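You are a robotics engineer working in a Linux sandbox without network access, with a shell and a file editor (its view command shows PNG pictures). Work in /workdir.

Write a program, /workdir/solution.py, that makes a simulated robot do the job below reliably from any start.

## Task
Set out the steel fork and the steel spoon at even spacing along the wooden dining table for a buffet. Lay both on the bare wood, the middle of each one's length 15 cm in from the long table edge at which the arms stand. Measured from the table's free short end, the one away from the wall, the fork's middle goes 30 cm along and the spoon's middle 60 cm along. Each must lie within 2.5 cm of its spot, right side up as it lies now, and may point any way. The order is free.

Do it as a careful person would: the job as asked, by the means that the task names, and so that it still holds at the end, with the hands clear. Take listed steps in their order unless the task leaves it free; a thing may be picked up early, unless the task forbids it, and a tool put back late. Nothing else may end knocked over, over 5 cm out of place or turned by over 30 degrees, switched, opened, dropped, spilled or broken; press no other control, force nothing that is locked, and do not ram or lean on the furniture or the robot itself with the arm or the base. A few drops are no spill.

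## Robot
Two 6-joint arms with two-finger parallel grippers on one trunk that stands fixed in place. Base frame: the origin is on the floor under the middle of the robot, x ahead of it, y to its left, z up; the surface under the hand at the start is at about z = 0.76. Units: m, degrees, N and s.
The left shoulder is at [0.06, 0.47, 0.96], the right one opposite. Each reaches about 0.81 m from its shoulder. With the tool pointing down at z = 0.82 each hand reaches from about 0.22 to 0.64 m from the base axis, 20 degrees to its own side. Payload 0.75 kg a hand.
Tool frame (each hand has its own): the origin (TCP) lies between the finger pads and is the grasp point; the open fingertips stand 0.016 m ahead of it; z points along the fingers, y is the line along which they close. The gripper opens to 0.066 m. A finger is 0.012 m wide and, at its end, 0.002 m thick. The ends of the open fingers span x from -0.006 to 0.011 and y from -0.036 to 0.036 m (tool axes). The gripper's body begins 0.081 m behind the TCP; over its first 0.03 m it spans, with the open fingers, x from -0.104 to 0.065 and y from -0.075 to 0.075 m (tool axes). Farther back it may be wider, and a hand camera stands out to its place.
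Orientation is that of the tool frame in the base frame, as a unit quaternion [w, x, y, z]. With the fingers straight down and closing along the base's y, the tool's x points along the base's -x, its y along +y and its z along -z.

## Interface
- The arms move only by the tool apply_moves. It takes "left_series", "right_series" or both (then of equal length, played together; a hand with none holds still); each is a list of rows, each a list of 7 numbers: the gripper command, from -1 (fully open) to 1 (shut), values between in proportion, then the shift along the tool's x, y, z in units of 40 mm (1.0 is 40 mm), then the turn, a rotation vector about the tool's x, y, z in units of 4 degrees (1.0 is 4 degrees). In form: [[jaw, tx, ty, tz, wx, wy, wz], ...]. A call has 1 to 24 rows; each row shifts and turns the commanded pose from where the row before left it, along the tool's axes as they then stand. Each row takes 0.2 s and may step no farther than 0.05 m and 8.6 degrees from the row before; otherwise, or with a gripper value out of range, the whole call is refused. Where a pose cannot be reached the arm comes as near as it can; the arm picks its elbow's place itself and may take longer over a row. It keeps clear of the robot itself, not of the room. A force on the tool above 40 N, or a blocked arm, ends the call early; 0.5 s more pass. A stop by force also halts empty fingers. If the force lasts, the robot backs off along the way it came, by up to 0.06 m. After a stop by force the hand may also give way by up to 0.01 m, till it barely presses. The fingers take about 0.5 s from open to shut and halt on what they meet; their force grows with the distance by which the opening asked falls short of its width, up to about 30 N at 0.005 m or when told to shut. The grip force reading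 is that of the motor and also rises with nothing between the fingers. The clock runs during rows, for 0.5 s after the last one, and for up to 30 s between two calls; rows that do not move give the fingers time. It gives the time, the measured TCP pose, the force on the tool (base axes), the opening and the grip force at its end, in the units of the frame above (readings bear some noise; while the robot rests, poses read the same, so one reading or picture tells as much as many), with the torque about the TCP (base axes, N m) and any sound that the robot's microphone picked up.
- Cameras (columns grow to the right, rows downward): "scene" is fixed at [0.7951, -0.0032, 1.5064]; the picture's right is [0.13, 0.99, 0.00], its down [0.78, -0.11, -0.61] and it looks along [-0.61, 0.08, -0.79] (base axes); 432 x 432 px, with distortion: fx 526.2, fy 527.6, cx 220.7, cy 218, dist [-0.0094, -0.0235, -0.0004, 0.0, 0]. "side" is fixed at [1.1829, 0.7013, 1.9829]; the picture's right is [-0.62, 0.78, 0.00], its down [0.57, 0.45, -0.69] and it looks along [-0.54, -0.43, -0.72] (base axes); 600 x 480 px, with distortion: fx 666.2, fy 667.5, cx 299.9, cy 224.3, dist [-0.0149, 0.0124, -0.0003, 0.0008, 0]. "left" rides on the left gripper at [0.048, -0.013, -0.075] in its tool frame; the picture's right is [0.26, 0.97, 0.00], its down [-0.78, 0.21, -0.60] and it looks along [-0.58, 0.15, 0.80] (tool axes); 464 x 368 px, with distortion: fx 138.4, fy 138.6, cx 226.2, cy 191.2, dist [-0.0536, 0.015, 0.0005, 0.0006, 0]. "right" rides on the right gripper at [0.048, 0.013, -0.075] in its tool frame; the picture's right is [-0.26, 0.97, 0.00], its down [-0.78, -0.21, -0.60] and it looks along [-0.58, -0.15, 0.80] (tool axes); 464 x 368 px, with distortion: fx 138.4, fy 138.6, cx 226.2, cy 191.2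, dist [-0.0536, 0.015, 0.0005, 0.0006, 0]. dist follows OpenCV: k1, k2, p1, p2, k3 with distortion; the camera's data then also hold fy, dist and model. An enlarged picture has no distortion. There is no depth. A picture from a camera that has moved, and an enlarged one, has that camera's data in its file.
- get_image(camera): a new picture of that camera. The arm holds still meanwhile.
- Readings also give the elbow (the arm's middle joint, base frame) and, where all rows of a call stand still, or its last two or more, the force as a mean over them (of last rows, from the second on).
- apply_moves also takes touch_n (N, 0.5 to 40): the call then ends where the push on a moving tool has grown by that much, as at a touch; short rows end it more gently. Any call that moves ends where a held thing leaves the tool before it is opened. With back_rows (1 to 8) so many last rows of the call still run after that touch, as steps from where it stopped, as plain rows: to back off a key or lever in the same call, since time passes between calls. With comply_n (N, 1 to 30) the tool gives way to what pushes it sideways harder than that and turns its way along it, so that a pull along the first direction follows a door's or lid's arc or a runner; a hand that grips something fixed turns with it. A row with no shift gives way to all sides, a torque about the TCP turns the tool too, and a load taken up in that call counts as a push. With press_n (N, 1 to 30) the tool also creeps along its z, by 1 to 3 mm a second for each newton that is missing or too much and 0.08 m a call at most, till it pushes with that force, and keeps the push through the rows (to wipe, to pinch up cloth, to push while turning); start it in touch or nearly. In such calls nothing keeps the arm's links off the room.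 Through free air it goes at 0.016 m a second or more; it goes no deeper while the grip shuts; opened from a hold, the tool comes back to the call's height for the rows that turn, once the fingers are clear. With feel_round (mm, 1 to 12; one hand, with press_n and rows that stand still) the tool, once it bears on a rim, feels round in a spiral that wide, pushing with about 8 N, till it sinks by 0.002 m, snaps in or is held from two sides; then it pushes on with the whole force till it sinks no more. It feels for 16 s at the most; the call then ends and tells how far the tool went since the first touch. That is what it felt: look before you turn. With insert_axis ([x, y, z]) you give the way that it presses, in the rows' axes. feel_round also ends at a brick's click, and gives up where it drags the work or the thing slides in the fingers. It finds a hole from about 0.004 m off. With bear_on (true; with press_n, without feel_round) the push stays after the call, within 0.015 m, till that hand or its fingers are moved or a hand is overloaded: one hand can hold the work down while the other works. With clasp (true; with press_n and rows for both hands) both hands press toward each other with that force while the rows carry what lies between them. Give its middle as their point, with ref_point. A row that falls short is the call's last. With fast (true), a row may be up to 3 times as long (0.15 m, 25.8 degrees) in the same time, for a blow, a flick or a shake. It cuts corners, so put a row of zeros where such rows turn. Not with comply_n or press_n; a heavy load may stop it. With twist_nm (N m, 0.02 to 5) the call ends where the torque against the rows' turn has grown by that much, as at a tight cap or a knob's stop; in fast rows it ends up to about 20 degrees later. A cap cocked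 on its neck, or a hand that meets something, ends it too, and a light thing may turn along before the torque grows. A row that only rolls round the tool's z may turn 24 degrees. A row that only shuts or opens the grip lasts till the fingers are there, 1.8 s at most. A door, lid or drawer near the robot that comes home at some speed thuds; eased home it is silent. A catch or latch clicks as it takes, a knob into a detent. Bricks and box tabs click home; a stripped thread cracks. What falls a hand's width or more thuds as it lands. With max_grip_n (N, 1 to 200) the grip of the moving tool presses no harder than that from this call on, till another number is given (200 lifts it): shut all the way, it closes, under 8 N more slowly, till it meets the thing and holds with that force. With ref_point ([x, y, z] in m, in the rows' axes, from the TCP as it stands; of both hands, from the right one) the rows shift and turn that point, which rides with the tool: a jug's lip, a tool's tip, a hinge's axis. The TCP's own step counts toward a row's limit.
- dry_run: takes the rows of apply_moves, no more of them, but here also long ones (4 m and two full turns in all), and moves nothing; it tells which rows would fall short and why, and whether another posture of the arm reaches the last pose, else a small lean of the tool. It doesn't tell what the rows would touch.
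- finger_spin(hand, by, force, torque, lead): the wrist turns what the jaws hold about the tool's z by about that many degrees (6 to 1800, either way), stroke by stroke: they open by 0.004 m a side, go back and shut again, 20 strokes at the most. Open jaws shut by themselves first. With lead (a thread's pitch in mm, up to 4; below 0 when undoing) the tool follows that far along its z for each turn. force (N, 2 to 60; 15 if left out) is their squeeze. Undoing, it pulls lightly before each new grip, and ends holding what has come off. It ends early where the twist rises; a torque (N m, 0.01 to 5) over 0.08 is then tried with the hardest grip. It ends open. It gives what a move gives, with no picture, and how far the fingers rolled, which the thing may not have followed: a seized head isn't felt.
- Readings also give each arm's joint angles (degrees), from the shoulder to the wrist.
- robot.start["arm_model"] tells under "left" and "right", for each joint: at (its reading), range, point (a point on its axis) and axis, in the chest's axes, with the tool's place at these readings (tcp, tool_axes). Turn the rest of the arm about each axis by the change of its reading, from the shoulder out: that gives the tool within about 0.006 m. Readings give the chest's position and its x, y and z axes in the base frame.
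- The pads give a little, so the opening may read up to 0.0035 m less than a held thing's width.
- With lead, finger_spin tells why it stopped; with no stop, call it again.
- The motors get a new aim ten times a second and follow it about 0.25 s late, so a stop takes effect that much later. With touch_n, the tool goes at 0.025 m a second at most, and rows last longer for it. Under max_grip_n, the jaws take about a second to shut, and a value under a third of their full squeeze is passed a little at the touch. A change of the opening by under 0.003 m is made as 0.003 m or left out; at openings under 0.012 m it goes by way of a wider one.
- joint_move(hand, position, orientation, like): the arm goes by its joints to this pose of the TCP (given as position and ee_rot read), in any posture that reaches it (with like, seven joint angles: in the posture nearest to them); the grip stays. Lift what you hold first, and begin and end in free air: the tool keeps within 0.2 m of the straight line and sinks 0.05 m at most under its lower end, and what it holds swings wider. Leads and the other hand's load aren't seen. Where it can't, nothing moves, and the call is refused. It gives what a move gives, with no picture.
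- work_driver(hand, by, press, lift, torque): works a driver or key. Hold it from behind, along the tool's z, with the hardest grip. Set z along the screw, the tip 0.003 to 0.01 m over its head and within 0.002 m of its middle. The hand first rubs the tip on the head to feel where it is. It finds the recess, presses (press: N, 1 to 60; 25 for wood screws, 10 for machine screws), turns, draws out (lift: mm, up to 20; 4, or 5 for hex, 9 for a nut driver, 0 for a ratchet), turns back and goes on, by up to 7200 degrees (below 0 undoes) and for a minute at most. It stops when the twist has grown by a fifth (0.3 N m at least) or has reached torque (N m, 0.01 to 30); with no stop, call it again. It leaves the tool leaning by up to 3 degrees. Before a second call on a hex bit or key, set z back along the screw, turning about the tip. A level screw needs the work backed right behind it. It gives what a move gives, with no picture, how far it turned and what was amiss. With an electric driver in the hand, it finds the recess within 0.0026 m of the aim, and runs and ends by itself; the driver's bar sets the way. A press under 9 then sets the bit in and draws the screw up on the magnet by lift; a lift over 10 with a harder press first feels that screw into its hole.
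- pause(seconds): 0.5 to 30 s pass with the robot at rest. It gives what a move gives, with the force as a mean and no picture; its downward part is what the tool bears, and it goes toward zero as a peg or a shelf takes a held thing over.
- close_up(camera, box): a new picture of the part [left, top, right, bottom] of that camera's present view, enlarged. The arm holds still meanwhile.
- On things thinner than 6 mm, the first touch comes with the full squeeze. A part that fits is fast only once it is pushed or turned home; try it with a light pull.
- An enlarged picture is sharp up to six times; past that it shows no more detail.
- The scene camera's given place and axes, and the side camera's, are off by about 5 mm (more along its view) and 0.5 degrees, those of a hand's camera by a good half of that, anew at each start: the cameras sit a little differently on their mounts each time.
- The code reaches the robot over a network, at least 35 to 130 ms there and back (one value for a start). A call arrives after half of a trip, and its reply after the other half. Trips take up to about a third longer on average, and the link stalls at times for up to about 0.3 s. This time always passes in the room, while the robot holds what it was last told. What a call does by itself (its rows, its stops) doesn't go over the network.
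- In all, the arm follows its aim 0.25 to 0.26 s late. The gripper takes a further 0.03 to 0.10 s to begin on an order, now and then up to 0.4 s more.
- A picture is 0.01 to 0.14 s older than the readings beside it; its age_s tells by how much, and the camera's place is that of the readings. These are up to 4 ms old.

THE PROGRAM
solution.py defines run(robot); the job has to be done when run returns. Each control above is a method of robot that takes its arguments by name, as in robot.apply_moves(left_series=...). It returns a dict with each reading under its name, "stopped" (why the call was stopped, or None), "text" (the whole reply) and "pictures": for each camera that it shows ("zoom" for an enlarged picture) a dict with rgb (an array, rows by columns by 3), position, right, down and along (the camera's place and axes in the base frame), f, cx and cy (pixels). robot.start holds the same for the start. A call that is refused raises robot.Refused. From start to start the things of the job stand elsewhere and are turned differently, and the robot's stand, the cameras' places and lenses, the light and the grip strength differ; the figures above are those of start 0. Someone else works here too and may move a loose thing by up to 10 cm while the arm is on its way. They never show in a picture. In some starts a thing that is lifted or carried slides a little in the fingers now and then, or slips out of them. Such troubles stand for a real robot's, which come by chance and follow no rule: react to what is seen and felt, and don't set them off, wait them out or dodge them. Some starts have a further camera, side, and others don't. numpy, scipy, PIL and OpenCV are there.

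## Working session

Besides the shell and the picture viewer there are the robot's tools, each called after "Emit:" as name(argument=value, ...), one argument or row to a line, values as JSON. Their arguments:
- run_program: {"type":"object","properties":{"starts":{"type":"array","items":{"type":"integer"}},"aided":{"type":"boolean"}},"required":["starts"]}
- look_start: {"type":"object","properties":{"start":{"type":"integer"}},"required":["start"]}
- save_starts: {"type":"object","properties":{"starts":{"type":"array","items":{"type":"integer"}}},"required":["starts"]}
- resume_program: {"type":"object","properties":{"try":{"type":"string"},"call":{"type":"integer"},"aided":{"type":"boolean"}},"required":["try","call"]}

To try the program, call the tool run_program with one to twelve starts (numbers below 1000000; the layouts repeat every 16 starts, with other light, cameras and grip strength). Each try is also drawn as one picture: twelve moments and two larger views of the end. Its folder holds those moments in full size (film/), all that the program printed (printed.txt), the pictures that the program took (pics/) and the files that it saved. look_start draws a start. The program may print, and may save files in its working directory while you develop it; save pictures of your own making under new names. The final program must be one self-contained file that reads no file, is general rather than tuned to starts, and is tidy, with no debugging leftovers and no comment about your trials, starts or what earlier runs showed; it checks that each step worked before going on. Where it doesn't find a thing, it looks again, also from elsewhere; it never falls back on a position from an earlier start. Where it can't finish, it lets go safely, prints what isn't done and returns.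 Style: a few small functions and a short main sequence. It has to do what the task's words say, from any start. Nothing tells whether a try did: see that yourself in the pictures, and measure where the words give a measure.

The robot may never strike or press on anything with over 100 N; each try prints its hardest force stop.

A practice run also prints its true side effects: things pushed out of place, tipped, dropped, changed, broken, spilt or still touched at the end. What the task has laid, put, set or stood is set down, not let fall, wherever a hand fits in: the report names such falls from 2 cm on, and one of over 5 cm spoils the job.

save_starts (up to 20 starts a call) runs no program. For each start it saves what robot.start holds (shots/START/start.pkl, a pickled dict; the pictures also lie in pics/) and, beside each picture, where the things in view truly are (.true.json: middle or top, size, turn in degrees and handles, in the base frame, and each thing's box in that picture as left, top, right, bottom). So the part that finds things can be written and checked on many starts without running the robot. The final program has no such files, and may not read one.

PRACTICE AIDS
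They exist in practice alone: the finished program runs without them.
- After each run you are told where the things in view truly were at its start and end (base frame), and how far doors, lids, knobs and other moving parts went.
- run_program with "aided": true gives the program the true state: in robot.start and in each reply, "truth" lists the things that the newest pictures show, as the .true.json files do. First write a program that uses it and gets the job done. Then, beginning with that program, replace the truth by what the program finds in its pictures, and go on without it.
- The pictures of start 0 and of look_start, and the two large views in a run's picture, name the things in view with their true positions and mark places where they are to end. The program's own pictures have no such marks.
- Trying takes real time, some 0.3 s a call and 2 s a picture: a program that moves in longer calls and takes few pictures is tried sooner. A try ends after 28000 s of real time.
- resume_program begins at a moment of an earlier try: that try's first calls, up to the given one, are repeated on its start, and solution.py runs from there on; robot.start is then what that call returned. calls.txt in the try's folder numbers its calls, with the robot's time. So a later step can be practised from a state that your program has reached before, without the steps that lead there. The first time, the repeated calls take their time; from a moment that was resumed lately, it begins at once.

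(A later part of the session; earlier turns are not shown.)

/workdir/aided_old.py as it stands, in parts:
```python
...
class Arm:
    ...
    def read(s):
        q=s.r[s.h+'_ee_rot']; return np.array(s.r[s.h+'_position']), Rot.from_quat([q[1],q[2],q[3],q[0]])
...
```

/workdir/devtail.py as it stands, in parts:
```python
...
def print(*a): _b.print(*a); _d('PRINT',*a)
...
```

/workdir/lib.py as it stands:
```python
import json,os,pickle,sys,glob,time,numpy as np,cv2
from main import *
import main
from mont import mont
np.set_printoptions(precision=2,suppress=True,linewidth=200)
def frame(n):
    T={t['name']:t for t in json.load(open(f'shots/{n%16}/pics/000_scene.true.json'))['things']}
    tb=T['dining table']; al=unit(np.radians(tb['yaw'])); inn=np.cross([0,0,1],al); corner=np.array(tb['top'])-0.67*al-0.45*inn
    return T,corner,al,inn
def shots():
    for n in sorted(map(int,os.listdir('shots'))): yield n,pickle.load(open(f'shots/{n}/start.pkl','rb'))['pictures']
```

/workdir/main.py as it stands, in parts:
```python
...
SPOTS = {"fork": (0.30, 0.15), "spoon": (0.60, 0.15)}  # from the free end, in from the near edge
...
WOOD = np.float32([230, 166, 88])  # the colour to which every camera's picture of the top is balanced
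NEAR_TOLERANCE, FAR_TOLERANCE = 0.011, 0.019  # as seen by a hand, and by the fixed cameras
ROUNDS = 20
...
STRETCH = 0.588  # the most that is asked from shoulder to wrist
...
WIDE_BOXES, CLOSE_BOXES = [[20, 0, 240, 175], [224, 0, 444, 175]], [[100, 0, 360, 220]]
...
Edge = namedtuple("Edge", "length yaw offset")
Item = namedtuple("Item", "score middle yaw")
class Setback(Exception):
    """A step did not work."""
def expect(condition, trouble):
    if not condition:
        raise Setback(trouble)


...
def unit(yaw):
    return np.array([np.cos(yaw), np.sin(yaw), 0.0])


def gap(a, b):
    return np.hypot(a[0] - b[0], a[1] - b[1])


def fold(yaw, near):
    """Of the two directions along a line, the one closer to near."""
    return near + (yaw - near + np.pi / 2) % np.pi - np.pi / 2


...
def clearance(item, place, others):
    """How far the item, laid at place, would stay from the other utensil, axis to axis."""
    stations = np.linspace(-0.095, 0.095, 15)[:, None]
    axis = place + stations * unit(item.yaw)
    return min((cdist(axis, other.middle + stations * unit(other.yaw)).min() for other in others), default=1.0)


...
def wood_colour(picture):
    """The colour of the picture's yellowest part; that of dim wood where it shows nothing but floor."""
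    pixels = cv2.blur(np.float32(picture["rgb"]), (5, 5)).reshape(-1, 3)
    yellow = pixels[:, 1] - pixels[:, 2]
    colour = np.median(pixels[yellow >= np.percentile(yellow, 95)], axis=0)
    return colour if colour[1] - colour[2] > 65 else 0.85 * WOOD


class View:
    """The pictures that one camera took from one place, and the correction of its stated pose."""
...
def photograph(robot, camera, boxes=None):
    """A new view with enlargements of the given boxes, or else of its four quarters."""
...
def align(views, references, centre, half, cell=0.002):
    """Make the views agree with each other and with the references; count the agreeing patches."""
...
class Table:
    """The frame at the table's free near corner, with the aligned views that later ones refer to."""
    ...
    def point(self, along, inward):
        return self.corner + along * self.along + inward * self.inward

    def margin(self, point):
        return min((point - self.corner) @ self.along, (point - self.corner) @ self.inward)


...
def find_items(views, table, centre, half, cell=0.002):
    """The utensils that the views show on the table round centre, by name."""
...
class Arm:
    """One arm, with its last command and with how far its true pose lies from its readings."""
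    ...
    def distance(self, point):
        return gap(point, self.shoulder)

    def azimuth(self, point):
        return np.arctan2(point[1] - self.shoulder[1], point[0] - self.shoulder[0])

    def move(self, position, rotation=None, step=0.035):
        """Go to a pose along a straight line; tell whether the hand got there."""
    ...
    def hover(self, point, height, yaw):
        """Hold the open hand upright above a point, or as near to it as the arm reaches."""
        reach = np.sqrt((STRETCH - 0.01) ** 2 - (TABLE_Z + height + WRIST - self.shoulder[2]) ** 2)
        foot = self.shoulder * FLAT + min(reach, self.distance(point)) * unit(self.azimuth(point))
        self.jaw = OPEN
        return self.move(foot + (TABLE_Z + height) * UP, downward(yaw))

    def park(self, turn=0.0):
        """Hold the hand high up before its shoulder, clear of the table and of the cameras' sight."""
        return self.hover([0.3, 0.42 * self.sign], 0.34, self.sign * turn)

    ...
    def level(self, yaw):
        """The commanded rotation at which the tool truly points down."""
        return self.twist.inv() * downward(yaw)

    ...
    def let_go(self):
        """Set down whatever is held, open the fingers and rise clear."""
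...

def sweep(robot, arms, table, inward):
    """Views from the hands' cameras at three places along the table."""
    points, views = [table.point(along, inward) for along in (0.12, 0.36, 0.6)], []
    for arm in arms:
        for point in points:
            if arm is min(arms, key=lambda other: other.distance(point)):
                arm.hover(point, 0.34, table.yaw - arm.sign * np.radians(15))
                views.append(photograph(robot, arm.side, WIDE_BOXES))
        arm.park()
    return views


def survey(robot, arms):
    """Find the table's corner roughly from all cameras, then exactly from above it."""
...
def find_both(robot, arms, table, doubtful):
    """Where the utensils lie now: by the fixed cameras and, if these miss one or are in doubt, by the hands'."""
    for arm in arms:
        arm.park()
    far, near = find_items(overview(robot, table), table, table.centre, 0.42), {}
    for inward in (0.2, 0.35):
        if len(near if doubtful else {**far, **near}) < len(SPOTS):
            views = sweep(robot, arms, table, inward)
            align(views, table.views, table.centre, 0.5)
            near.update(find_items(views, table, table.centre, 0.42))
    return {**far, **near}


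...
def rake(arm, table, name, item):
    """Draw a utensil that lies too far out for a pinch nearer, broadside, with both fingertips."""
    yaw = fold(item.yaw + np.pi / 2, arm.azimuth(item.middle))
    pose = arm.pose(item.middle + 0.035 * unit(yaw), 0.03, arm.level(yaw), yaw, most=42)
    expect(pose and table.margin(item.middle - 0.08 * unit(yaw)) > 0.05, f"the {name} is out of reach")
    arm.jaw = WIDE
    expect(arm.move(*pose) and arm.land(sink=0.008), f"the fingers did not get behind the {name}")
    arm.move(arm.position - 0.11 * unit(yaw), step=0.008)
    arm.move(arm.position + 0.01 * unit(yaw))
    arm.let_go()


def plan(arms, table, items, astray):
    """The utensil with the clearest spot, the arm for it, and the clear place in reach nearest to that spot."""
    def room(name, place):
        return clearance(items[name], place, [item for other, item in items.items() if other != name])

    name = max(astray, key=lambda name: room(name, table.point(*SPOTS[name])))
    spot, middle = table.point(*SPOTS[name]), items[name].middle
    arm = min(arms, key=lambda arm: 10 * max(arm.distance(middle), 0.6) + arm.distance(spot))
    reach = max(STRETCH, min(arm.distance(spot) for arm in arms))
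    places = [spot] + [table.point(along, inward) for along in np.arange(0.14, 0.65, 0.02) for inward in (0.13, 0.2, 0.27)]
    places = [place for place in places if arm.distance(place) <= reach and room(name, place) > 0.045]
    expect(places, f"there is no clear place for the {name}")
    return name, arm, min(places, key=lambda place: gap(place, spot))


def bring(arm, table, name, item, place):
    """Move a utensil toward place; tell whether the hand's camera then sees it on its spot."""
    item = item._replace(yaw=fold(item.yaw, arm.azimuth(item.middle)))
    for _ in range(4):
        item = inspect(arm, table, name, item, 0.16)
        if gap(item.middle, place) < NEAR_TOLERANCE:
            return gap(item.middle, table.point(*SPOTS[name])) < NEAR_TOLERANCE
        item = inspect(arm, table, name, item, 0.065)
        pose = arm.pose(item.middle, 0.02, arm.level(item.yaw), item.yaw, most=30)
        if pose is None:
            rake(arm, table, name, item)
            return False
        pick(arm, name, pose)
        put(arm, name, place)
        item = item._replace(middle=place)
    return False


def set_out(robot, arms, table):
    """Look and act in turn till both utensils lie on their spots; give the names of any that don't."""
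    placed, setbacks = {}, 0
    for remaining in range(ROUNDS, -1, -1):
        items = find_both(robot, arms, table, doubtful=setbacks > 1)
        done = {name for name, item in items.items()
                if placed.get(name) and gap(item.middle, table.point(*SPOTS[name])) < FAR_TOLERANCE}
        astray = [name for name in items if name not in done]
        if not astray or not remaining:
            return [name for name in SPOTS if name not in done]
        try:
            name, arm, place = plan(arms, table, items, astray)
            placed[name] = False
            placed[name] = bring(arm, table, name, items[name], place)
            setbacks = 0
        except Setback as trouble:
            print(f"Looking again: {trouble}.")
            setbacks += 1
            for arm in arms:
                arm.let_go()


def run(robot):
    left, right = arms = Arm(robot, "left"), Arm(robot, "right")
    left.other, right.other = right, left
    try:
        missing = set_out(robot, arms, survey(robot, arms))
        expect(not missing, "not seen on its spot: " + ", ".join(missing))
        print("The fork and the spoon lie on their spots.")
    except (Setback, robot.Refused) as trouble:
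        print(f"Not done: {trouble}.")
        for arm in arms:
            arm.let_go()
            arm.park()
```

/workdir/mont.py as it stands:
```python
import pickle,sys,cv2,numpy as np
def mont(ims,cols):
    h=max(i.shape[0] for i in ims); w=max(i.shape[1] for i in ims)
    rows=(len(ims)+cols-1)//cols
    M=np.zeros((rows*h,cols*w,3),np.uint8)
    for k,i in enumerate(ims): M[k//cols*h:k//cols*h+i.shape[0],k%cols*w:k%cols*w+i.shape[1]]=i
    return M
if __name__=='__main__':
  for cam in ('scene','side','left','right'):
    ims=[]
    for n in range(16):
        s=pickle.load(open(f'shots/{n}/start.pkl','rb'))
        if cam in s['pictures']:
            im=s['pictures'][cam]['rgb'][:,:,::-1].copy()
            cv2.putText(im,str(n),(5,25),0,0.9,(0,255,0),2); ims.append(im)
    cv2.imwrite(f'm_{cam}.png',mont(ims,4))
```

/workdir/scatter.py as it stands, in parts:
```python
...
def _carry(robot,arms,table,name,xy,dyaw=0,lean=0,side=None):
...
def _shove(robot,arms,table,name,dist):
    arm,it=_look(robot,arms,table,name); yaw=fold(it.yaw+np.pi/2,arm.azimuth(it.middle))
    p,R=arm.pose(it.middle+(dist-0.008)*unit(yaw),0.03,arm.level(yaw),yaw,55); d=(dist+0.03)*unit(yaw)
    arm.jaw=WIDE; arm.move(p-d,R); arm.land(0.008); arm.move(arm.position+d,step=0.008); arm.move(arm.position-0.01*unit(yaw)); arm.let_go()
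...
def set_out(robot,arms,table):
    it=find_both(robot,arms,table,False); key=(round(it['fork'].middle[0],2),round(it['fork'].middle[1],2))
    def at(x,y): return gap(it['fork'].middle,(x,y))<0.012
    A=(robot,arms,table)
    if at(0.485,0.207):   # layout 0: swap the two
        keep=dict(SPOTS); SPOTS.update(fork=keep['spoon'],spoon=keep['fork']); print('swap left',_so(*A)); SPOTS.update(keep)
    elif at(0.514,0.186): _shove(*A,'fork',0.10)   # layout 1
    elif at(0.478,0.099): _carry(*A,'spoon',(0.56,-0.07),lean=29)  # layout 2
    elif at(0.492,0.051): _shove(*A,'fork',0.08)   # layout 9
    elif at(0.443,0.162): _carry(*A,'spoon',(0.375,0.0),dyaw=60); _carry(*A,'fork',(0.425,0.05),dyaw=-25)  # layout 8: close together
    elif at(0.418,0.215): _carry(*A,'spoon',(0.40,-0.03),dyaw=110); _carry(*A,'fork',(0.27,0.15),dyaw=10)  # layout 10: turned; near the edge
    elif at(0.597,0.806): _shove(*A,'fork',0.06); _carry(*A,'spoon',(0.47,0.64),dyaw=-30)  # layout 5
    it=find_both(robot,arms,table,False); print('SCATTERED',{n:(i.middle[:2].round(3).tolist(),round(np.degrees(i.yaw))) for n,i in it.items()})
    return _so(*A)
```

View /workdir/runs/024_start312/film.png

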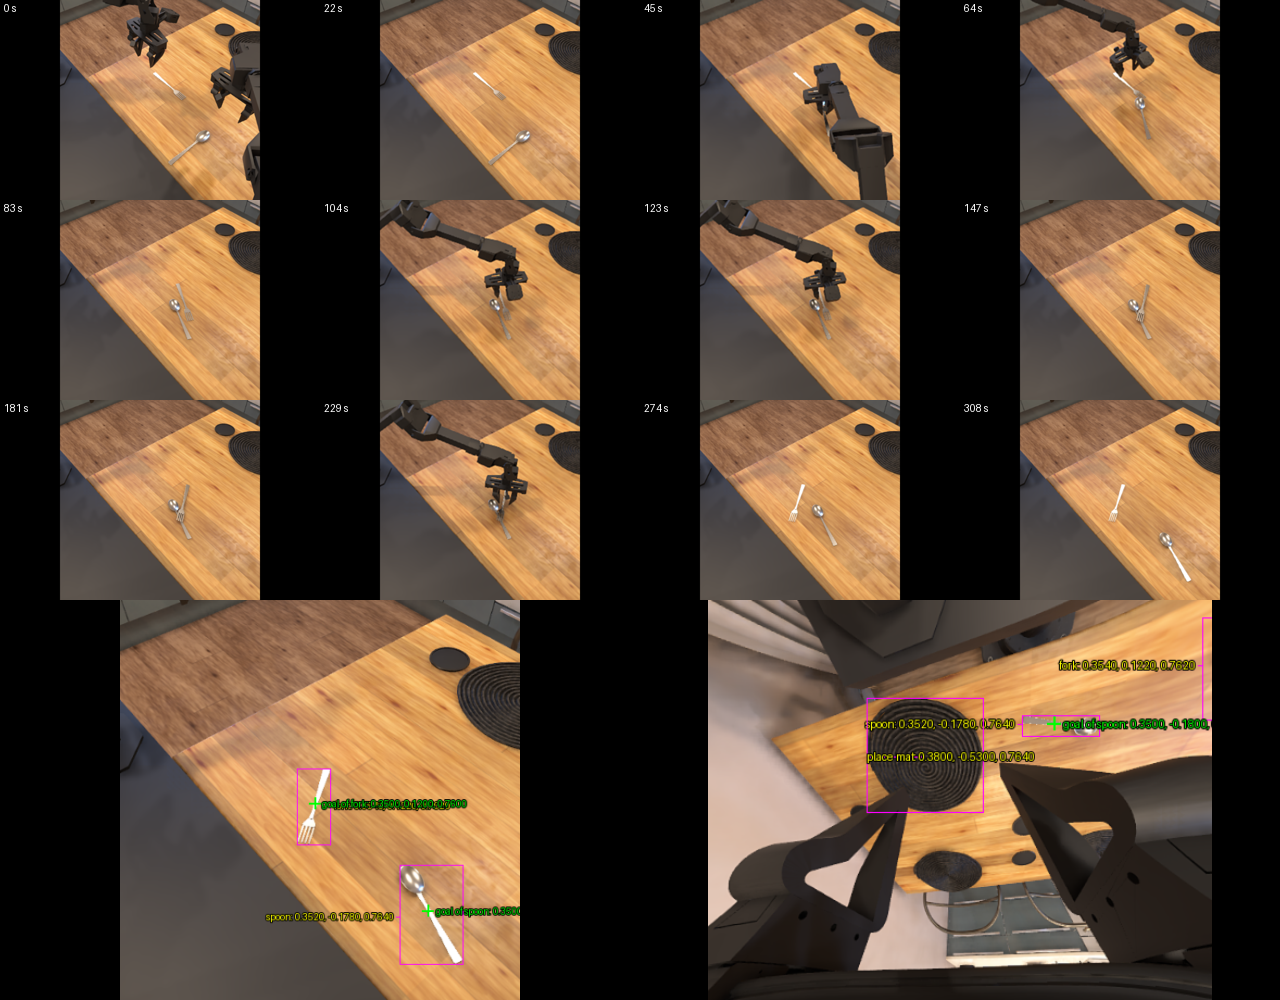

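```bash
cd /workdir && cp main.py main_v3.py && python - <<'EOF'
s=open('main.py').read()
def rep(a,b):
    global s
    assert s.count(a)==1,a
    s=s.replace(a,b)
i=s.index('def plan('); j=s.index('def bring(')
s=s[:i]+'''def plan(arms, table, items, astray):
    """The utensil, arm and place of the next move: onto a spot if one is clear and in reach, else nearer to it."""
    stopovers = [table.point(along, inward) for along in np.arange(0.14, 0.65, 0.02) for inward in (0.13, 0.2, 0.27)]
    moves = []
    for name in astray:
        item, spot = items[name], table.point(*SPOTS[name])
        others = [items[other] for other in items if other != name]
        arm = min(arms, key=lambda arm: 10 * max(arm.distance(item.middle), 0.6) + arm.distance(spot))
        reach = max(STRETCH, min(arm.distance(spot) for arm in arms))
        for place in [spot] + [place for place in stopovers if gap(place, item.middle) > 0.03]:
            room = clearance(item, place, others)
            if room > 0.045 and arm.distance(place) <= reach:
                worth = 1 + room if place is spot else gap(item.middle, spot) - gap(place, spot)
                moves.append((worth, name, arm, place))
    expect(moves, "there is no clear place in reach")
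    return max(moves, key=lambda move: move[0])[1:]


'''+s[j:]
rep('''    pose = arm.pose(item.middle + 0.035 * unit(yaw), 0.03, arm.level(yaw), yaw, most=42)
''','''    pose = arm.pose(item.middle + 0.026 * unit(yaw), 0.03, arm.level(yaw), yaw, most=44)
''')
rep('''    arm.move(arm.position - 0.11 * unit(yaw), step=0.008)
''','''    arm.move(arm.position - 0.1 * unit(yaw), step=0.008)
''')
open('main.py','w').write(s)
EOF
cat > t31.py <<'EOF'
from lib import *
import main_v3, collections
rng=np.random.default_rng(0)
class R: pass
def sim(M,n,moved,d,dyaw,off,most):
    r=R(); r.start=S[n]; arms=[M.Arm(r,s) for s in ('left','right')]
    T,corner,al,inn=FR[n]
    table=M.Table(Edge(1,np.arctan2(inn[1],inn[0]),corner@inn),Edge(1,np.arctan2(al[1],al[0]),corner@al))
    items={k:Item(1,np.r_[T[k]['centre'][:2],0.76],np.radians(T[k]['yaw'])) for k in SPOTS}
    items[moved]=Item(1,items[moved].middle+d,items[moved].yaw+dyaw)
    o=[v for k,v in items.items() if k!=moved]
    if clearance(items[moved],items[moved].middle,o)<0.03 or min(table.margin(items[moved].middle+s*0.095*unit(items[moved].yaw)) for s in (-1,1))<0.01: return None
    for step in range(12):
        astray=[k for k in items if gap(items[k].middle,table.point(*SPOTS[k]))>0.01]
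        if not astray: return 'ok%d'%step
        try: name,arm,place=M.plan(arms,table,items,astray)
        except M.Setback: return 'noplace'
        it=items[name]; it=it._replace(yaw=fold(it.yaw,arm.azimuth(it.middle)))
        pose=arm.pose(it.middle,0.02,arm.level(it.yaw),it.yaw,30)
        if pose is None:
            yaw=fold(it.yaw+np.pi/2,arm.azimuth(it.middle))
            if not arm.pose(it.middle+off*unit(yaw),0.03,arm.level(yaw),yaw,most) or table.margin(it.middle-0.08*unit(yaw))<0.05: return 'reach'
            items[name]=it._replace(middle=it.middle-0.08*unit(yaw))
        else:
            if not arm.pose(place,0.026,pose[1],arm.azimuth(place),25): return 'putreach'
            items[name]=it._replace(middle=place)
    return 'loop'
S={n:pickle.load(open(f'shots/{n}/start.pkl','rb')) for n in range(16)}; FR={n:frame(n) for n in range(16)}
C=[(int(rng.integers(16)),('fork','spoon')[rng.integers(2)],rng.uniform(0.04,0.1)*unit(rng.uniform(0,7)),rng.uniform(-0.4,0.4)*rng.integers(2)) for _ in range(1500)]
for M,off,most in ((main_v3,0.035,42),(main,0.026,44)):
    res=[sim(M,*c,off,most) for c in C]; print(collections.Counter(res))
print(collections.Counter((c[0],c[1],r) for c,r in zip(C,res) if r and r[:2]!='ok'))
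EOF
time python t31.py
```

```text
Counter({'ok2': 1048, None: 334, 'ok3': 95, 'reach': 12, 'ok4': 4, 'loop': 4, 'ok1': 3})
Counter({'ok2': 1048, None: 334, 'ok3': 86, 'ok4': 20, 'reach': 7, 'ok1': 3, 'ok6': 1, 'ok5': 1})
Counter({(5, 'fork', 'reach'): 6, (9, 'fork', 'reach'): 1})
real	0m10.612s
user	0m10.642s
sys	0m0.112s
```

```bash
cd /workdir && python - <<'EOF'
s=open('scatter.py').read()
i=s.index("    if at(0.485,0.207)"); j=s.index("    it=find_both(robot,arms,table,False); print('SCATTERED'")
s=s[:i]+'''    if at(0.485,0.207): _carry(*A,'spoon',(0.38,0.0)); _carry(*A,'spoon',(0.37,0.11),side=0)  # layout 0: spoon on the fork's spot
    elif at(0.514,0.186): _shove(*A,'fork',0.10)   # layout 1
    elif at(0.478,0.099): _shove(*A,'fork',0.10)  # layout 2
    elif at(0.492,0.051): _shove(*A,'fork',0.08)   # layout 9
    elif at(0.483,0.112): _carry(*A,'spoon',(0.40,-0.10)); _carry(*A,'fork',(0.46,-0.0),lean=20,dyaw=0)  # layout 15
    elif at(0.597,0.806): _carry(*A,'spoon',(0.47,0.66))  # layout 5
'''+s[j:]
open('scatter.py','w').write(s)
EOF
cat main.py devtail.py scatter.py > solution.py; python -c "import solution"
```

```text
(no output)
```

Emit:
run_program(
  starts=[304,305,306,57,303,309],
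)

```text
start 304: the program ran to its end; ended at 204 s after 253 calls; force stops 0; side effects: none; picture: runs/025_start304/film.png
truly, at the start (base frame, m): fork middle [0.485, 0.207, 0.762], turned -90.0 degrees; dining table top [0.7, -0.2, 0.76], turned -90.0 degrees; spoon middle [0.361, -0.038, 0.764], turned 0.0 degrees; place mat middle [0.43, -0.48, 0.764], turned -90.0 degrees
truly, at the end (base frame, m): fork middle [0.408, 0.17, 0.762], turned -89.0 degrees; dining table top [0.7, -0.2, 0.76], turned -90.0 degrees; spoon middle [0.403, -0.13, 0.764], turned -1.0 degrees; place mat middle [0.43, -0.48, 0.764], turned -90.0 degrees
SCATTERED {'fork': ([0.486, 0.206], 270), 'spoon': ([0.366, 0.106], 0)}
The fork and the spoon lie on their spots.

start 305: the program ran to its end; ended at 128 s after 170 calls; force stops 0; side effects: none; picture: runs/025_start305/film.png
truly, at the start (base frame, m): fork middle [0.514, 0.186, 0.762], turned -90.0 degrees; dining table top [0.7, -0.2, 0.76], turned -90.0 degrees; spoon middle [0.371, -0.028, 0.764], turned 0.0 degrees
truly, at the end (base frame, m): fork middle [0.4, 0.17, 0.762], turned -86.0 degrees; dining table top [0.7, -0.2, 0.76], turned -90.0 degrees; spoon middle [0.402, -0.129, 0.764], turned -1.0 degrees; place mat middle [0.43, -0.48, 0.764], turned -90.0 degrees
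SCATTERED {'fork': ([0.613, 0.189], 275), 'spoon': ([0.37, -0.032], 360)}
The fork and the spoon lie on their spots.

start 306: the program ran to its end; ended at 140 s after 172 calls; force stops 0; side effects: none; picture: runs/025_start306/film.png
truly, at the start (base frame, m): fork middle [0.478, 0.099, 0.762], turned -90.0 degrees; dining table top [0.65, -0.25, 0.76], turned -90.0 degrees; spoon middle [0.467, -0.041, 0.764], turned 0.0 degrees; coaster middle [0.67, -0.25, 0.763], turned -90.0 degrees; place mat middle [0.38, -0.53, 0.764], turned -90.0 degrees
truly, at the end (base frame, m): fork middle [0.351, 0.12, 0.762], turned -90.0 degrees; dining table top [0.65, -0.25, 0.76], turned -90.0 degrees; spoon middle [0.35, -0.181, 0.764], turned -1.0 degrees; place mat middle [0.38, -0.53, 0.764], turned -90.0 degrees
SCATTERED {'spoon': ([0.466, -0.039], 359), 'fork': ([0.581, 0.108], 271)}
The fork and the spoon lie on their spots.

start 57: the program ran to its end; ended at 167 s after 203 calls; force stops 0; side effects: none; picture: runs/025_start57/film.png
truly, at the start (base frame, m): fork middle [0.492, 0.051, 0.762], turned -90.0 degrees; dining table top [0.7, -0.2, 0.76], turned -90.0 degrees; spoon middle [0.34, 0.013, 0.764], turned 0.0 degrees
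truly, at the end (base frame, m): fork middle [0.404, 0.168, 0.762], turned -78.0 degrees; dining table top [0.7, -0.2, 0.76], turned -90.0 degrees; spoon middle [0.397, -0.124, 0.764], turned 0.0 degrees; place mat middle [0.43, -0.48, 0.764], turned -90.0 degrees
SCATTERED {'fork': ([0.57, 0.052], 272), 'spoon': ([0.337, 0.014], 0)}
The fork and the spoon lie on their spots.

start 303: the program ran to its end; ended at 161 s after 217 calls; force stops 0; side effects: none; picture: runs/025_start303/film.png
truly, at the start (base frame, m): fork middle [0.483, 0.112, 0.762], turned -90.0 degrees; dining table top [0.65, -0.25, 0.76], turned -90.0 degrees; spoon middle [0.41, -0.019, 0.764], turned 0.0 degrees; coaster middle [0.67, -0.25, 0.763], turned -90.0 degrees; place mat middle [0.38, -0.53, 0.764], turned -90.0 degrees
truly, at the end (base frame, m): fork middle [0.354, 0.122, 0.762], turned -93.0 degrees; dining table top [0.65, -0.25, 0.76], turned -90.0 degrees; spoon middle [0.352, -0.177, 0.764], turned -2.0 degrees; place mat middle [0.38, -0.53, 0.764], turned -90.0 degrees
SCATTERED {'spoon': ([0.397, -0.099], -1), 'fork': ([0.462, 0.006], 270)}
The fork and the spoon lie on their spots.

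start 309: the program ran to its end; ended at 157 s after 208 calls; force stops 0; side effects: none; picture: runs/025_start309/film.png
truly, at the start (base frame, m): fork middle [0.597, 0.806, 0.762], turned -45.0 degrees; dining table top [0.919, 0.636, 0.76], turned -45.0 degrees; spoon middle [0.549, 0.604, 0.764], turned 45.0 degrees
truly, at the end (base frame, m): fork middle [0.45, 0.692, 0.762], turned -42.0 degrees; dining table top [0.919, 0.636, 0.76], turned -45.0 degrees; spoon middle [0.656, 0.476, 0.764], turned 46.0 degrees; radiator valve knob middle [0.556, -0.606, 0.88], turned to 0.0 degrees (shut 0.0, open 240.0)
truly, parts that move: radiator valve knob turns from 0 (shut) to 240 (open) degrees: 0 at the start, 0 to 0 on the way, 0 at the end
SCATTERED {'fork': ([0.596, 0.803], 315), 'spoon': ([0.468, 0.659], 45)}
The fork and the spoon lie on their spots.
```

```bash
cd /workdir && cp main.py main_v4.py && python - <<'EOF'
s=open('main.py').read()
def rep(a,b):
    global s
    assert s.count(a)==1,a
    s=s.replace(a,b)
rep('''def sweep(robot, arms, table, inward):
''','''def stand_clear(arms, turn=0.0):
    for arm in arms:
        expect(arm.park(turn) or arm.park(turn), f"the {arm.side} hand did not get clear")


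def sweep(robot, arms, table, inward):
''')
rep('''            if arm is min(arms, key=lambda other: other.distance(point)):
                arm.hover(point, 0.34, table.yaw - arm.sign * np.radians(15))
                views.append(photograph(robot, arm.side, WIDE_BOXES))
        arm.park()
    return views
''','''            nearest = arm.distance(point) <= arm.other.distance(point)
            if nearest and arm.hover(point, 0.34, table.yaw - arm.sign * np.radians(15)):
                views.append(photograph(robot, arm.side, WIDE_BOXES))
        stand_clear([arm])
    expect(views, "the hands did not get above the table")
    return views
''')
rep('''        for arm in arms:
            arm.park(turn)
        fixed =''','''        stand_clear(arms, turn)
        fixed =''')
rep('''    for arm in arms:
        arm.park()
    far, near''','''    stand_clear(arms)
    far, near''')
rep('''            align(views, table.views, table.centre, 0.5)
            near.update(find_items(views, table, table.centre, 0.42))
''','''            if align(views, table.views, table.centre, 0.5) > 100:
                near.update(find_items(views, table, table.centre, 0.42))
''')
i=s.index('def set_out(')
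s=s[:i]+'''def set_out(robot, arms, table, done):
    """Look and act in turn till both utensils are seen on their spots; keep the names of those that are in done."""
    setbacks = 0
    for _ in range(ROUNDS):
        try:
            items = find_both(robot, arms, table, doubtful=setbacks > 1)
            done &= {name for name in items if gap(items[name].middle, table.point(*SPOTS[name])) < FAR_TOLERANCE}
            if done == set(SPOTS):
                return
            expect(set(items) - done, "a utensil was not found")
            name, arm, place = plan(arms, table, items, sorted(set(items) - done))
            if bring(arm, table, name, items[name], place):
                done.add(name)
            setbacks = 0
        except Setback as trouble:
            print(f"Looking again: {trouble}.")
            setbacks += 1
            for arm in arms:
                arm.let_go()
    raise Setback("too many attempts")


def run(robot):
    left, right = arms = Arm(robot, "left"), Arm(robot, "right")
    left.other, right.other = right, left
    done = set()
    try:
        set_out(robot, arms, survey(robot, arms), done)
        print("The fork and the spoon lie on their spots.")
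    except (Setback, robot.Refused) as trouble:
        print(f"Stopped: {trouble}. Not set out: {', '.join(sorted(set(SPOTS) - done)) or 'nothing'}.")
        for arm in arms:
            arm.let_go()
            arm.park()
'''
open('main.py','w').write(s)
EOF
sed -n '/^# -* the arms/,$p' main.py; awk 'length>120' main.py; python -m pyflakes main.py 2>&1 | head
```

```text
# ---------------------------------------------------------------- the arms

class Arm:
    """One arm, with its last command and with how far its true pose lies from its readings."""

    def __init__(self, robot, side):
        self.robot, self.side, self.other = robot, side, None
        self.sign = 1 if side == "left" else -1
        self.shoulder = np.add(robot.start["chest position"], robot.start["arm_model"][side]["point"][1])
        self.jaw, self.offset, self.twist = OPEN, np.zeros(3), Rot.identity()
        self.restart(robot.start)

    def restart(self, reply):
        """Take the measured pose as the command, as the robot does for both hands at any stop."""
        self.reply = reply
        self.position, self.rotation = self.measured()

    def reading(self, name):
        return self.reply[f"{self.side}_{name}"]

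    def measured(self):
        return np.array(self.reading("position")), Rot.from_quat(np.roll(self.reading("ee_rot"), -1))

    def holds(self):
        return self.jaw == SHUT and self.reading("grip_width") > 0.004 and self.reading("gripper_force") > 5

    def distance(self, point):
        return gap(point, self.shoulder)

    def azimuth(self, point):
        return np.arctan2(point[1] - self.shoulder[1], point[0] - self.shoulder[0])

    def move(self, position, rotation=None, step=0.035):
        """Go to a pose along a straight line; tell whether the hand got there."""
        rotation = self.rotation if rotation is None else rotation
        shift, turn = position - self.position, (self.rotation.inv() * rotation).as_rotvec()
        count = int(np.ceil(max(1, np.linalg.norm(shift) / step, np.degrees(np.linalg.norm(turn)) / 7)))
        axes = [self.rotation * Rot.from_rotvec(turn * row / count) for row in range(count)]
        rows = [np.r_[self.jaw, now.inv().apply(shift / count) / 0.04, np.degrees(turn / count) / 4].tolist()
                for now in axes]
        for first in range(0, count, 24):
            self.reply = self.robot.apply_moves(**{f"{self.side}_series": rows[first:first + 24]})
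            if self.reply["stopped"]:
                for arm in (self, self.other):
                    arm.restart(self.reply)
                return False
        self.position, self.rotation = position, rotation
        return gap(self.measured()[0], position) < 0.025

    def grip(self, jaw):
        """Set the fingers; a stop by force halts them, so the order may need repeating."""
        self.jaw = jaw
        return self.move(self.position) or self.move(self.position)

    def hover(self, point, height, yaw):
        """Hold the open hand upright above a point, or as near to it as the arm reaches."""
        reach = np.sqrt((STRETCH - 0.01) ** 2 - (TABLE_Z + height + WRIST - self.shoulder[2]) ** 2)
        foot = self.shoulder * FLAT + min(reach, self.distance(point)) * unit(self.azimuth(point))
        self.jaw = OPEN
        return self.move(foot + (TABLE_Z + height) * UP, downward(yaw))

    def park(self, turn=0.0):
        """Hold the hand high up before its shoulder, clear of the table and of the cameras' sight."""
        return self.hover([0.3, 0.42 * self.sign], 0.34, self.sign * turn)

    def calibrate(self, view):
        """Learn the hand's true pose from an aligned view of its camera."""
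        lever = self.measured()[0] - view.stated
        self.twist = Rot.from_rotvec(view.error[:3])
        self.offset = view.error[3:] + self.twist.apply(lever) - lever

    def level(self, yaw):
        """The commanded rotation at which the tool truly points down."""
        return self.twist.inv() * downward(yaw)

    def pose(self, point, height, rotation, toward, most):
        """The command for fingertips above a point, leaning toward a direction as far as the reach needs; or None."""
        for lean in np.radians(np.arange(0, most, 0.5)):
            leaned = Rot.from_rotvec(lean * np.cross(unit(toward), UP)) * rotation
            position = point + (TIP + height) * UP - (self.twist * leaned).apply([0, 0, TIP]) * FLAT - self.offset
            if np.linalg.norm(position - leaned.apply([0, 0, WRIST]) - self.shoulder) < STRETCH:
                return position, leaned
        return None

    def above(self, height):
        """The commanded position at which the fingertips stand that high, straight over where they are."""
        return self.position * FLAT + (TABLE_Z + TIP + height - self.offset[2]) * UP

    def land(self, sink=0.001):
        """Lower the fingertips till the table stops them and ease the command to just below; tell whether it did."""
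        self.move(self.above(0.002), step=0.006)
        heights = [np.inf, self.measured()[0][2]]
        for _ in range(12):
            self.move(self.position - 0.003 * UP)
            heights.append(self.measured()[0][2])
            pressing = heights[-1] - self.position[2] > 0.005 or self.reading("ft_force")[2] > 18
            if pressing and heights[-3] - heights[-1] < 0.0015:
                return self.move(self.position * FLAT + (heights[-1] - sink) * UP)
        return False

    def let_go(self):
        """Set down whatever is held, open the fingers and rise clear."""
        if self.holds():
            self.land()
        self.grip(min(self.jaw, AJAR))
        if self.position[2] < self.above(0.05)[2]:
            self.move(self.above(0.06), step=0.02)


# ---------------------------------------------------------------- looking

def stand_clear(arms, turn=0.0):
    for arm in arms:
        expect(arm.park(turn) or arm.park(turn), f"the {arm.side} hand did not get clear")


def sweep(robot, arms, table, inward):
    """Views from the hands' cameras at three places along the table."""
    points, views = [table.point(along, inward) for along in (0.12, 0.36, 0.6)], []
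    for arm in arms:
        for point in points:
            nearest = arm.distance(point) <= arm.other.distance(point)
            if nearest and arm.hover(point, 0.34, table.yaw - arm.sign * np.radians(15)):
                views.append(photograph(robot, arm.side, WIDE_BOXES))
        stand_clear([arm])
    expect(views, "the hands did not get above the table")
    return views


def survey(robot, arms):
    """Find the table's corner roughly from all cameras, then exactly from above it."""
    seen = [View(camera, picture) for camera, picture in robot.start["pictures"].items()]
    cameras = [view.camera for view in seen if not view.on_hand]
    for turn in np.radians([0, 50, -50]):
        stand_clear(arms, turn)
        fixed = [photograph(robot, camera) for camera in cameras]
        seen += fixed + [photograph(robot, arm.side, []) for arm in arms]
        guess = find_table(seen, np.radians(np.arange(-75, 76, 1.5)), cell=0.008, band=0.06)
        if guess is None:
            continue
        views = sweep(robot, arms, guess, 0.13)
        agreeing = align(views + fixed, [], guess.centre, 0.5)
        table = find_table(views, guess.yaw + np.radians(np.arange(-10, 10, 0.1)), cell=0.003, band=0.02)
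        if agreeing > 200 and table and gap(table.centre, guess.centre) < 0.15:
            table.views = views + fixed
            return table
        seen += views
    raise Setback("the table's edges were not found")


def overview(robot, table):
    """New views from the fixed cameras, with the corrections that the survey found."""
    views = []
    for earlier in table.views:
        if not earlier.on_hand:
            views.append(photograph(robot, earlier.camera))
            views[-1].error = earlier.error
    return views


def find_both(robot, arms, table, doubtful):
    """Where the utensils lie now: by the fixed cameras and, if these miss one or are in doubt, by the hands'."""
    stand_clear(arms)
    far, near = find_items(overview(robot, table), table, table.centre, 0.42), {}
    for inward in (0.2, 0.35):
        if len(near if doubtful else {**far, **near}) < len(SPOTS):
            views = sweep(robot, arms, table, inward)
            if align(views, table.views, table.centre, 0.5) > 100:
                near.update(find_items(views, table, table.centre, 0.42))
    return {**far, **near}


def inspect(arm, table, name, item, height):
    """Look at a utensil from close above, which also tells where the hand truly is."""
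    expect(arm.hover(item.middle - 0.01 * unit(item.yaw), height, item.yaw), f"the hand did not get above the {name}")
    view = photograph(arm.robot, arm.side, CLOSE_BOXES)
    expect(align([view], table.views, item.middle, 0.25) > 30, f"the wood round the {name} was not recognised")
    arm.calibrate(view)
    seen = (find_items([view], table, item.middle, 0.12).get(name)
            or find_items(overview(arm.robot, table), table, item.middle, 0.12).get(name))
    expect(seen and gap(seen.middle, item.middle) < 0.04, f"the {name} was not where it had been")
    return seen._replace(yaw=fold(seen.yaw, item.yaw))


# ---------------------------------------------------------------- handling

def pick(arm, name, pose):
    """Pinch a utensil's middle with the fingertips on the table, and lift it a little."""
    arm.jaw = AJAR
    expect(arm.move(*pose) and arm.land(), f"the fingers did not get down to the {name}")
    arm.grip(SHUT)
    expect(arm.holds(), f"the fingers missed the {name}")
    arm.move(arm.above(0.04), step=0.015)
    expect(arm.holds(), f"the {name} slipped as it was lifted")


def put(arm, name, place):
    """Carry the held utensil low over the table and set it down at place."""
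    pose = arm.pose(place, 0.026, arm.rotation, arm.azimuth(place), most=25)
    expect(pose, f"the place for the {name} is out of reach")
    arrived = arm.move(*pose, step=0.02)
    expect(arm.holds(), f"the {name} slipped as it was carried")
    expect(arrived, f"the {name} did not get to its place")
    arm.let_go()


def rake(arm, table, name, item):
    """Draw a utensil that lies too far out for a pinch nearer, broadside, with both fingertips."""
    yaw = fold(item.yaw + np.pi / 2, arm.azimuth(item.middle))
    pose = arm.pose(item.middle + 0.026 * unit(yaw), 0.03, arm.level(yaw), yaw, most=44)
    expect(pose and table.margin(item.middle - 0.08 * unit(yaw)) > 0.05, f"the {name} is out of reach")
    arm.jaw = WIDE
    expect(arm.move(*pose) and arm.land(sink=0.008), f"the fingers did not get behind the {name}")
    arm.move(arm.position - 0.1 * unit(yaw), step=0.008)
    arm.move(arm.position + 0.01 * unit(yaw))
    arm.let_go()


def plan(arms, table, items, astray):
    """The utensil, arm and place of the next move: onto a spot if one is clear and in reach, else nearer to it."""
    stopovers = [table.point(along, inward) for along in np.arange(0.14, 0.65, 0.02) for inward in (0.13, 0.2, 0.27)]
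    moves = []
    for name in astray:
        item, spot = items[name], table.point(*SPOTS[name])
        others = [items[other] for other in items if other != name]
        arm = min(arms, key=lambda arm: 10 * max(arm.distance(item.middle), 0.6) + arm.distance(spot))
        reach = max(STRETCH, min(arm.distance(spot) for arm in arms))
        for place in [spot] + [place for place in stopovers if gap(place, item.middle) > 0.03]:
            room = clearance(item, place, others)
            if room > 0.045 and arm.distance(place) <= reach:
                worth = 1 + room if place is spot else gap(item.middle, spot) - gap(place, spot)
                moves.append((worth, name, arm, place))
    expect(moves, "there is no clear place in reach")
    return max(moves, key=lambda move: move[0])[1:]


def bring(arm, table, name, item, place):
    """Move a utensil toward place; tell whether the hand's camera then sees it on its spot."""
    item = item._replace(yaw=fold(item.yaw, arm.azimuth(item.middle)))
    for _ in range(4):
        item = inspect(arm, table, name, item, 0.16)
        if gap(item.middle, place) < NEAR_TOLERANCE:
            return gap(item.middle, table.point(*SPOTS[name])) < NEAR_TOLERANCE
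        item = inspect(arm, table, name, item, 0.065)
        pose = arm.pose(item.middle, 0.02, arm.level(item.yaw), item.yaw, most=30)
        if pose is None:
            rake(arm, table, name, item)
            return False
        pick(arm, name, pose)
        put(arm, name, place)
        item = item._replace(middle=place)
    return False


def set_out(robot, arms, table, done):
    """Look and act in turn till both utensils are seen on their spots; keep the names of those that are in done."""
    setbacks = 0
    for _ in range(ROUNDS):
        try:
            items = find_both(robot, arms, table, doubtful=setbacks > 1)
            done &= {name for name in items if gap(items[name].middle, table.point(*SPOTS[name])) < FAR_TOLERANCE}
            if done == set(SPOTS):
                return
            expect(set(items) - done, "a utensil was not found")
            name, arm, place = plan(arms, table, items, sorted(set(items) - done))
            if bring(arm, table, name, items[name], place):
                done.add(name)
            setbacks = 0
        except Setback as trouble:
            print(f"Looking again: {trouble}.")
            setbacks += 1
            for arm in arms:
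                arm.let_go()
    raise Setback("too many attempts")


def run(robot):
    left, right = arms = Arm(robot, "left"), Arm(robot, "right")
    left.other, right.other = right, left
    done = set()
    try:
        set_out(robot, arms, survey(robot, arms), done)
        print("The fork and the spoon lie on their spots.")
    except (Setback, robot.Refused) as trouble:
        print(f"Stopped: {trouble}. Not set out: {', '.join(sorted(set(SPOTS) - done)) or 'nothing'}.")
        for arm in arms:
            arm.let_go()
            arm.park()
python3.13: No module named pyflakes
```

```bash
cd /workdir && python - <<'EOF'
s=open('main.py').read()
i=s.index('def set_out(')
s=s[:i]+'''def set_out(robot, arms, table):
    """Look and act in turn till both utensils are seen on their spots; give the names of any that aren't."""
    done, setbacks = set(), 0
    for _ in range(ROUNDS):
        try:
            items = find_both(robot, arms, table, doubtful=setbacks > 1)
            done &= {name for name in items if gap(items[name].middle, table.point(*SPOTS[name])) < FAR_TOLERANCE}
            if done == set(SPOTS):
                break
            astray = [name for name in items if name not in done]
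            expect(astray, "a utensil was not found")
            name, arm, place = plan(arms, table, items, astray)
            if bring(arm, table, name, items[name], place):
                done.add(name)
            setbacks = 0
        except Setback as trouble:
            print(f"Looking again: {trouble}.")
            setbacks += 1
            for arm in arms:
                arm.let_go()
    return [name for name in SPOTS if name not in done]


def run(robot):
    left, right = arms = Arm(robot, "left"), Arm(robot, "right")
    left.other, right.other = right, left
    try:
        table = survey(robot, arms)
        missing = set_out(robot, arms, table)
        expect(not missing, "not seen on its spot: " + ", ".join(missing))
        print("The fork and the spoon lie on their spots.")
    except (Setback, robot.Refused) as trouble:
        print(f"The cutlery is not set out: {trouble}.")
        for arm in arms:
            arm.let_go()
            arm.park()
'''
s=s.replace('''def stand_clear(arms, turn=0.0):
''','''def stand_clear(arms, turn=0.0):
    """Park the hands, with a second go for one that was stopped on its way."""
''')
open('main.py','w').write(s)
EOF
sed -n '1,36p;108,152p;255,352p' main.py; awk 'length>120' main.py; wc -l main.py; cat main.py devtail.py > solution.py; python -c "import solution"
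```

```text
"""Set out the fork and the spoon on their spots along the dining table.

Pictures are charted onto the plane of the table top, and their camera poses are corrected until
they agree on the grain of the wood. That puts the table's edges, the utensils and the true pose
of a hand into one frame.
"""
import itertools
from collections import namedtuple

import cv2
import numpy as np
from scipy.ndimage import map_coordinates
from scipy.optimize import least_squares, minimize
from scipy.spatial.distance import cdist
from scipy.spatial.transform import Rotation as Rot

SPOTS = {"fork": (0.30, 0.15), "spoon": (0.60, 0.15)}  # from the free end, in from the near edge
OUTLINES = {  # stations from the handle's end to the tip, and the half width at each
    "fork": ([-0.096, 0.017, 0.036, 0.048, 0.096], [0.0085, 0.005, 0.006, 0.012, 0.012]),
    "spoon": ([-0.094, 0.012, 0.035, 0.041, 0.051, 0.065, 0.079, 0.09, 0.096],
              [0.0085, 0.005, 0.007, 0.013, 0.018, 0.021, 0.018, 0.012, 0.003]),
}
TABLE_Z = 0.76
WOOD = np.float32([230, 166, 88])  # the colour to which every camera's picture of the top is balanced
NEAR_TOLERANCE, FAR_TOLERANCE = 0.011, 0.019  # as seen by a hand, and by the fixed cameras
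ROUNDS = 20
TIP, WRIST = 0.016, 0.2  # the fingertips ahead of the TCP, the wrist behind it
STRETCH = 0.588  # the most that is asked from shoulder to wrist
OPEN, WIDE, AJAR, SHUT = -1.0, -0.6, -0.1, 1.0
WIDE_BOXES, CLOSE_BOXES = [[20, 0, 240, 175], [224, 0, 444, 175]], [[100, 0, 360, 220]]
UP, FLAT = np.array([0.0, 0.0, 1.0]), np.array([1.0, 1.0, 0.0])

Edge = namedtuple("Edge", "length yaw offset")
Item = namedtuple("Item", "score middle yaw")




def wood_colour(picture):
    """The colour of the picture's yellowest part; that of dim wood where it shows nothing but floor."""
    pixels = cv2.blur(np.float32(picture["rgb"]), (5, 5)).reshape(-1, 3)
    yellow = pixels[:, 1] - pixels[:, 2]
    colour = np.median(pixels[yellow >= np.percentile(yellow, 95)], axis=0)
    return colour if colour[1] - colour[2] > 65 else 0.85 * WOOD


class View:
    """The pictures that one camera took from one place, and the correction of its stated pose."""

    def __init__(self, camera, plain, enlarged=()):
        self.camera, self.plain, self.enlarged = camera, plain, enlarged
        self.on_hand = camera in ("left", "right")
        self.balance = WOOD / wood_colour(plain)
        self.stated = np.array(plain["position"])
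        self.error = np.zeros(6)  # rotation vector and shift
        self.spread = np.repeat([np.radians(4.0 if self.on_hand else 0.4), 0.005], 3)

    def rays(self, points):
        return (points - self.stated - self.error[3:]) @ Rot.from_rotvec(self.error[:3]).as_matrix()

    def hits(self, rays, error):
        """Where the rays meet the table top under a given correction."""
        start, rays = self.stated + error[3:], rays @ Rot.from_rotvec(error[:3]).as_matrix().T
        return start[:2] + rays[:, :2] * ((TABLE_Z - start[2]) / rays[:, 2:])

    def chart(self, points):
        """Colour and woodiness at points: about 0.9 on the table top, 0.5 on the floor, less on all else."""
        rays = self.rays(points)
        rgb, shown = colours(self.plain, rays)
        for picture in self.enlarged:
            sharp, inside = colours(picture, rays)
            inside &= shown
            rgb[inside] = sharp[inside] * rgb[inside].sum(0) / (sharp[inside].sum(0) + 1)
        rgb *= self.balance
        return rgb, (rgb[..., 1] - rgb[..., 2]) / np.sqrt(23.4 * (rgb[..., 0] + 30))


def photograph(robot, camera, boxes=None):
    """A new view with enlargements of the given boxes, or else of its four quarters."""
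    plain = robot.get_image(camera=camera)["pictures"][camera]
    if boxes is None:
        return min((point - self.corner) @ self.along, (point - self.corner) @ self.inward)


def ground(views, points):
    """+1 where the views mostly see the table top, -1 where they see the floor past it, else 0."""
    votes = 0
    for view in views:
        rgb, woodiness = view.chart(points)
        telling = (woodiness > 0.35) & (rgb[..., 0] > 55)
        votes = votes + telling * np.where(woodiness > 0.69, 2, -1)  # glare on the top passes for floor
    return np.sign(votes)


def best_edge(points, sides, yaws, cell, band, lowest):
    """The line with top on one side and floor on the other over the greatest length; yaw points into the top."""
    bins, count, edges = np.arange(lowest - band, 1.5, cell), round(band / cell), []
    for yaw in yaws:
        total = np.cumsum(np.histogram(points @ unit(yaw), bins, weights=sides)[0])
        strips = (total[count:] - total[:-count]) * cell / count
        lengths = np.sqrt(np.maximum(0, strips[count:]) * np.maximum(0, -strips[:-count]))
        edges.append(Edge(lengths.max(), yaw, bins[lengths.argmax() + count + 1]))
    return max(edges)


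def find_table(views, yaws, cell, band):
    """The long edge before the robot and the short end that has floor, not wall, beyond it; or None."""
    points = lattice((0.5, 0), 1.1, cell, yaw=0.3)
    sides = ground(views, points)
    points, sides = points[sides != 0], sides[sides != 0]
    near = best_edge(points, sides, yaws, cell, band, lowest=0.1)
    beside = abs(points @ unit(near.yaw) - near.offset - 0.25) < 0.25
    end = best_edge(points[beside], sides[beside], [near.yaw - np.pi / 2, near.yaw + np.pi / 2], cell, 0.1, -1.5)
    return Table(near, end) if near.length > 0.3 and end.length > 0.18 else None


# ---------------------------------------------------------------- the utensils

def steel(view, points, cell):
    """How much each cell looks like steel (0 to 1) against the wood round it, and where the top is seen."""
    woodiness = view.chart(points)[1]
    usual = cv2.medianBlur(np.uint8(200 * np.clip(woodiness, 0, 1)), 2 * round(0.04 / cell) + 1) / 200  # low in glare
    wood = morph(woodiness > np.clip(0.72 * usual, 0.4, 0.62), cv2.MORPH_OPEN, 0.003 / cell)
    top = morph(wood, cv2.MORPH_CLOSE, 0.03 / cell)
    around = np.maximum(blur(woodiness, wood, 0.01 / cell), 0.4)
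    return top * np.clip((0.92 - woodiness / around) / 0.45, 0, 1), top


def silhouette(name, yaw, cell):
    """Grid points in a utensil's own axes, those inside its outline, and those in a band round it."""
    points = lattice((0, 0), 0.11, cell, -yaw)
    inside = abs(points[..., 1]) < np.interp(points[..., 0], *OUTLINES[name], left=0, right=0)
    return points, inside, morph(inside, cv2.MORPH_DILATE, 0.008 / cell) & ~inside


def candidates(chart, middles, cell, count=6):
    """The poses (x, y, yaw) at which the chart looks most like a utensil."""
    best, yaws = -1, 0
    for yaw in np.radians(np.arange(0, 360, 6)):
        _, inside, band = silhouette("fork", yaw, cell)
        score = cv2.matchTemplate(chart, np.float32(inside / inside.sum() - band / band.sum()), cv2.TM_CCORR)
        yaws, best = np.where(score > best, yaw, yaws), np.maximum(score, best)
    for _ in range(count):
        peak = np.unravel_index(best.argmax(), best.shape)
        away, yaw = middles - middles[peak], yaws[peak]
        best[np.hypot(away @ unit(yaw) / 0.15, away @ unit(yaw + np.pi / 2) / 0.025) < 1] = -1
        yield np.r_[middles[peak][:2], yaw]


def fit_outline(name, chart, origin, cell, start):
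    """Slide and turn an outline from the pose start to its best correlation with the chart."""
    points, inside, band = silhouette(name, 0, 0.001)
    local, shape = points[inside | band], inside[inside | band] - inside[inside | band].mean()

    def misfit(pose):
        spots = pose[:2] + local[:, :1] * unit(pose[2])[:2] + local[:, 1:2] * unit(pose[2] + np.pi / 2)[:2]
        seen = map_coordinates(chart, ((spots - origin[:2]) / cell).T, order=1)
        return -np.mean(seen * shape) / (shape.std() * np.hypot(seen.std(), 0.05))

    simplex = start + np.vstack([np.zeros(3), np.diag([0.004, 0.004, 0.04])])
    found = minimize(misfit, start, method="Nelder-Mead", options=dict(initial_simplex=simplex, xatol=2e-4))
    return Item(-found.fun, np.r_[found.x[:2], TABLE_Z], found.x[2])


def find_items(views, table, centre, half, cell=0.002):
    """The utensils that the views show on the table round centre, by name."""
    points = lattice(centre, half + 0.11, cell)
    charts, masks = zip(*(steel(view, points + 0.003 * UP, cell) for view in views))
    chart = np.float32(sum(charts) / np.maximum(1, sum(masks)))
    fits = [(name, fit_outline(name, chart, points[0, 0], cell, start + [0, 0, flip]))
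            for start in candidates(chart, lattice(centre, half, cell), cell)
            for name in OUTLINES for flip in (0, np.pi)]
    items = {}
    for name, fit in sorted(fits, key=lambda pair: -pair[1].score):
        taken = name in items or any(gap(fit.middle, item.middle) < 0.02 for item in items.values())
        if fit.score > 0.7 and table.margin(fit.middle) > 0.025 and not taken:
            items[name] = fit
    return items

644 main.py
```

```bash
cd /workdir && python - <<'EOF'
s=open('main.py').read()
def rep(a,b):
    global s
    assert s.count(a)==1,a
    s=s.replace(a,b)
rep('''def wood_colour(picture):
    """The colour of the picture's yellowest part; that of dim wood where it shows nothing but floor."""
''','''def wood_colour(picture, sure):
    """The colour of the picture's yellowest part; that of dim wood if it may show nothing but floor."""
''')
rep('''    return colour if colour[1] - colour[2] > 65 else 0.85 * WOOD
''','''    return colour + 1 if sure or colour[1] - colour[2] > 65 else 0.85 * WOOD
''')
rep('''        self.balance = WOOD / wood_colour(plain)
''','''        self.balance = WOOD / wood_colour(plain, sure=bool(enlarged) or not self.on_hand)
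''')
open('main.py','w').write(s)
EOF
cat main.py devtail.py > solution.py; cat >> solution.py <<'EOF'
_VI=View.__init__
CAST={}
def _vi(s,camera,plain,enlarged=()):
    for p in [plain,*enlarged]:
        if camera in CAST and not p.get('cast'): p['rgb']=np.uint8(np.clip(p['rgb']*np.float32(CAST[camera]),0,255)); p['cast']=1
    _VI(s,camera,plain,enlarged)
View.__init__=_vi
def PRE(robot):
    rng=np.random.default_rng(int(abs(robot.start['left_position'][0])*1e4))
    C=[(0.85,0.88,1.2),(1,0.83,1.1),(0.8,1,1),(0.6,0.6,0.6),(1.15,1.15,1.15),(1,1,0.75)]
    CAST.update(left=C[rng.integers(2)],right=C[rng.integers(6)],scene=C[rng.integers(6)]); print(CAST)
EOF
```

```text
(no output)
```

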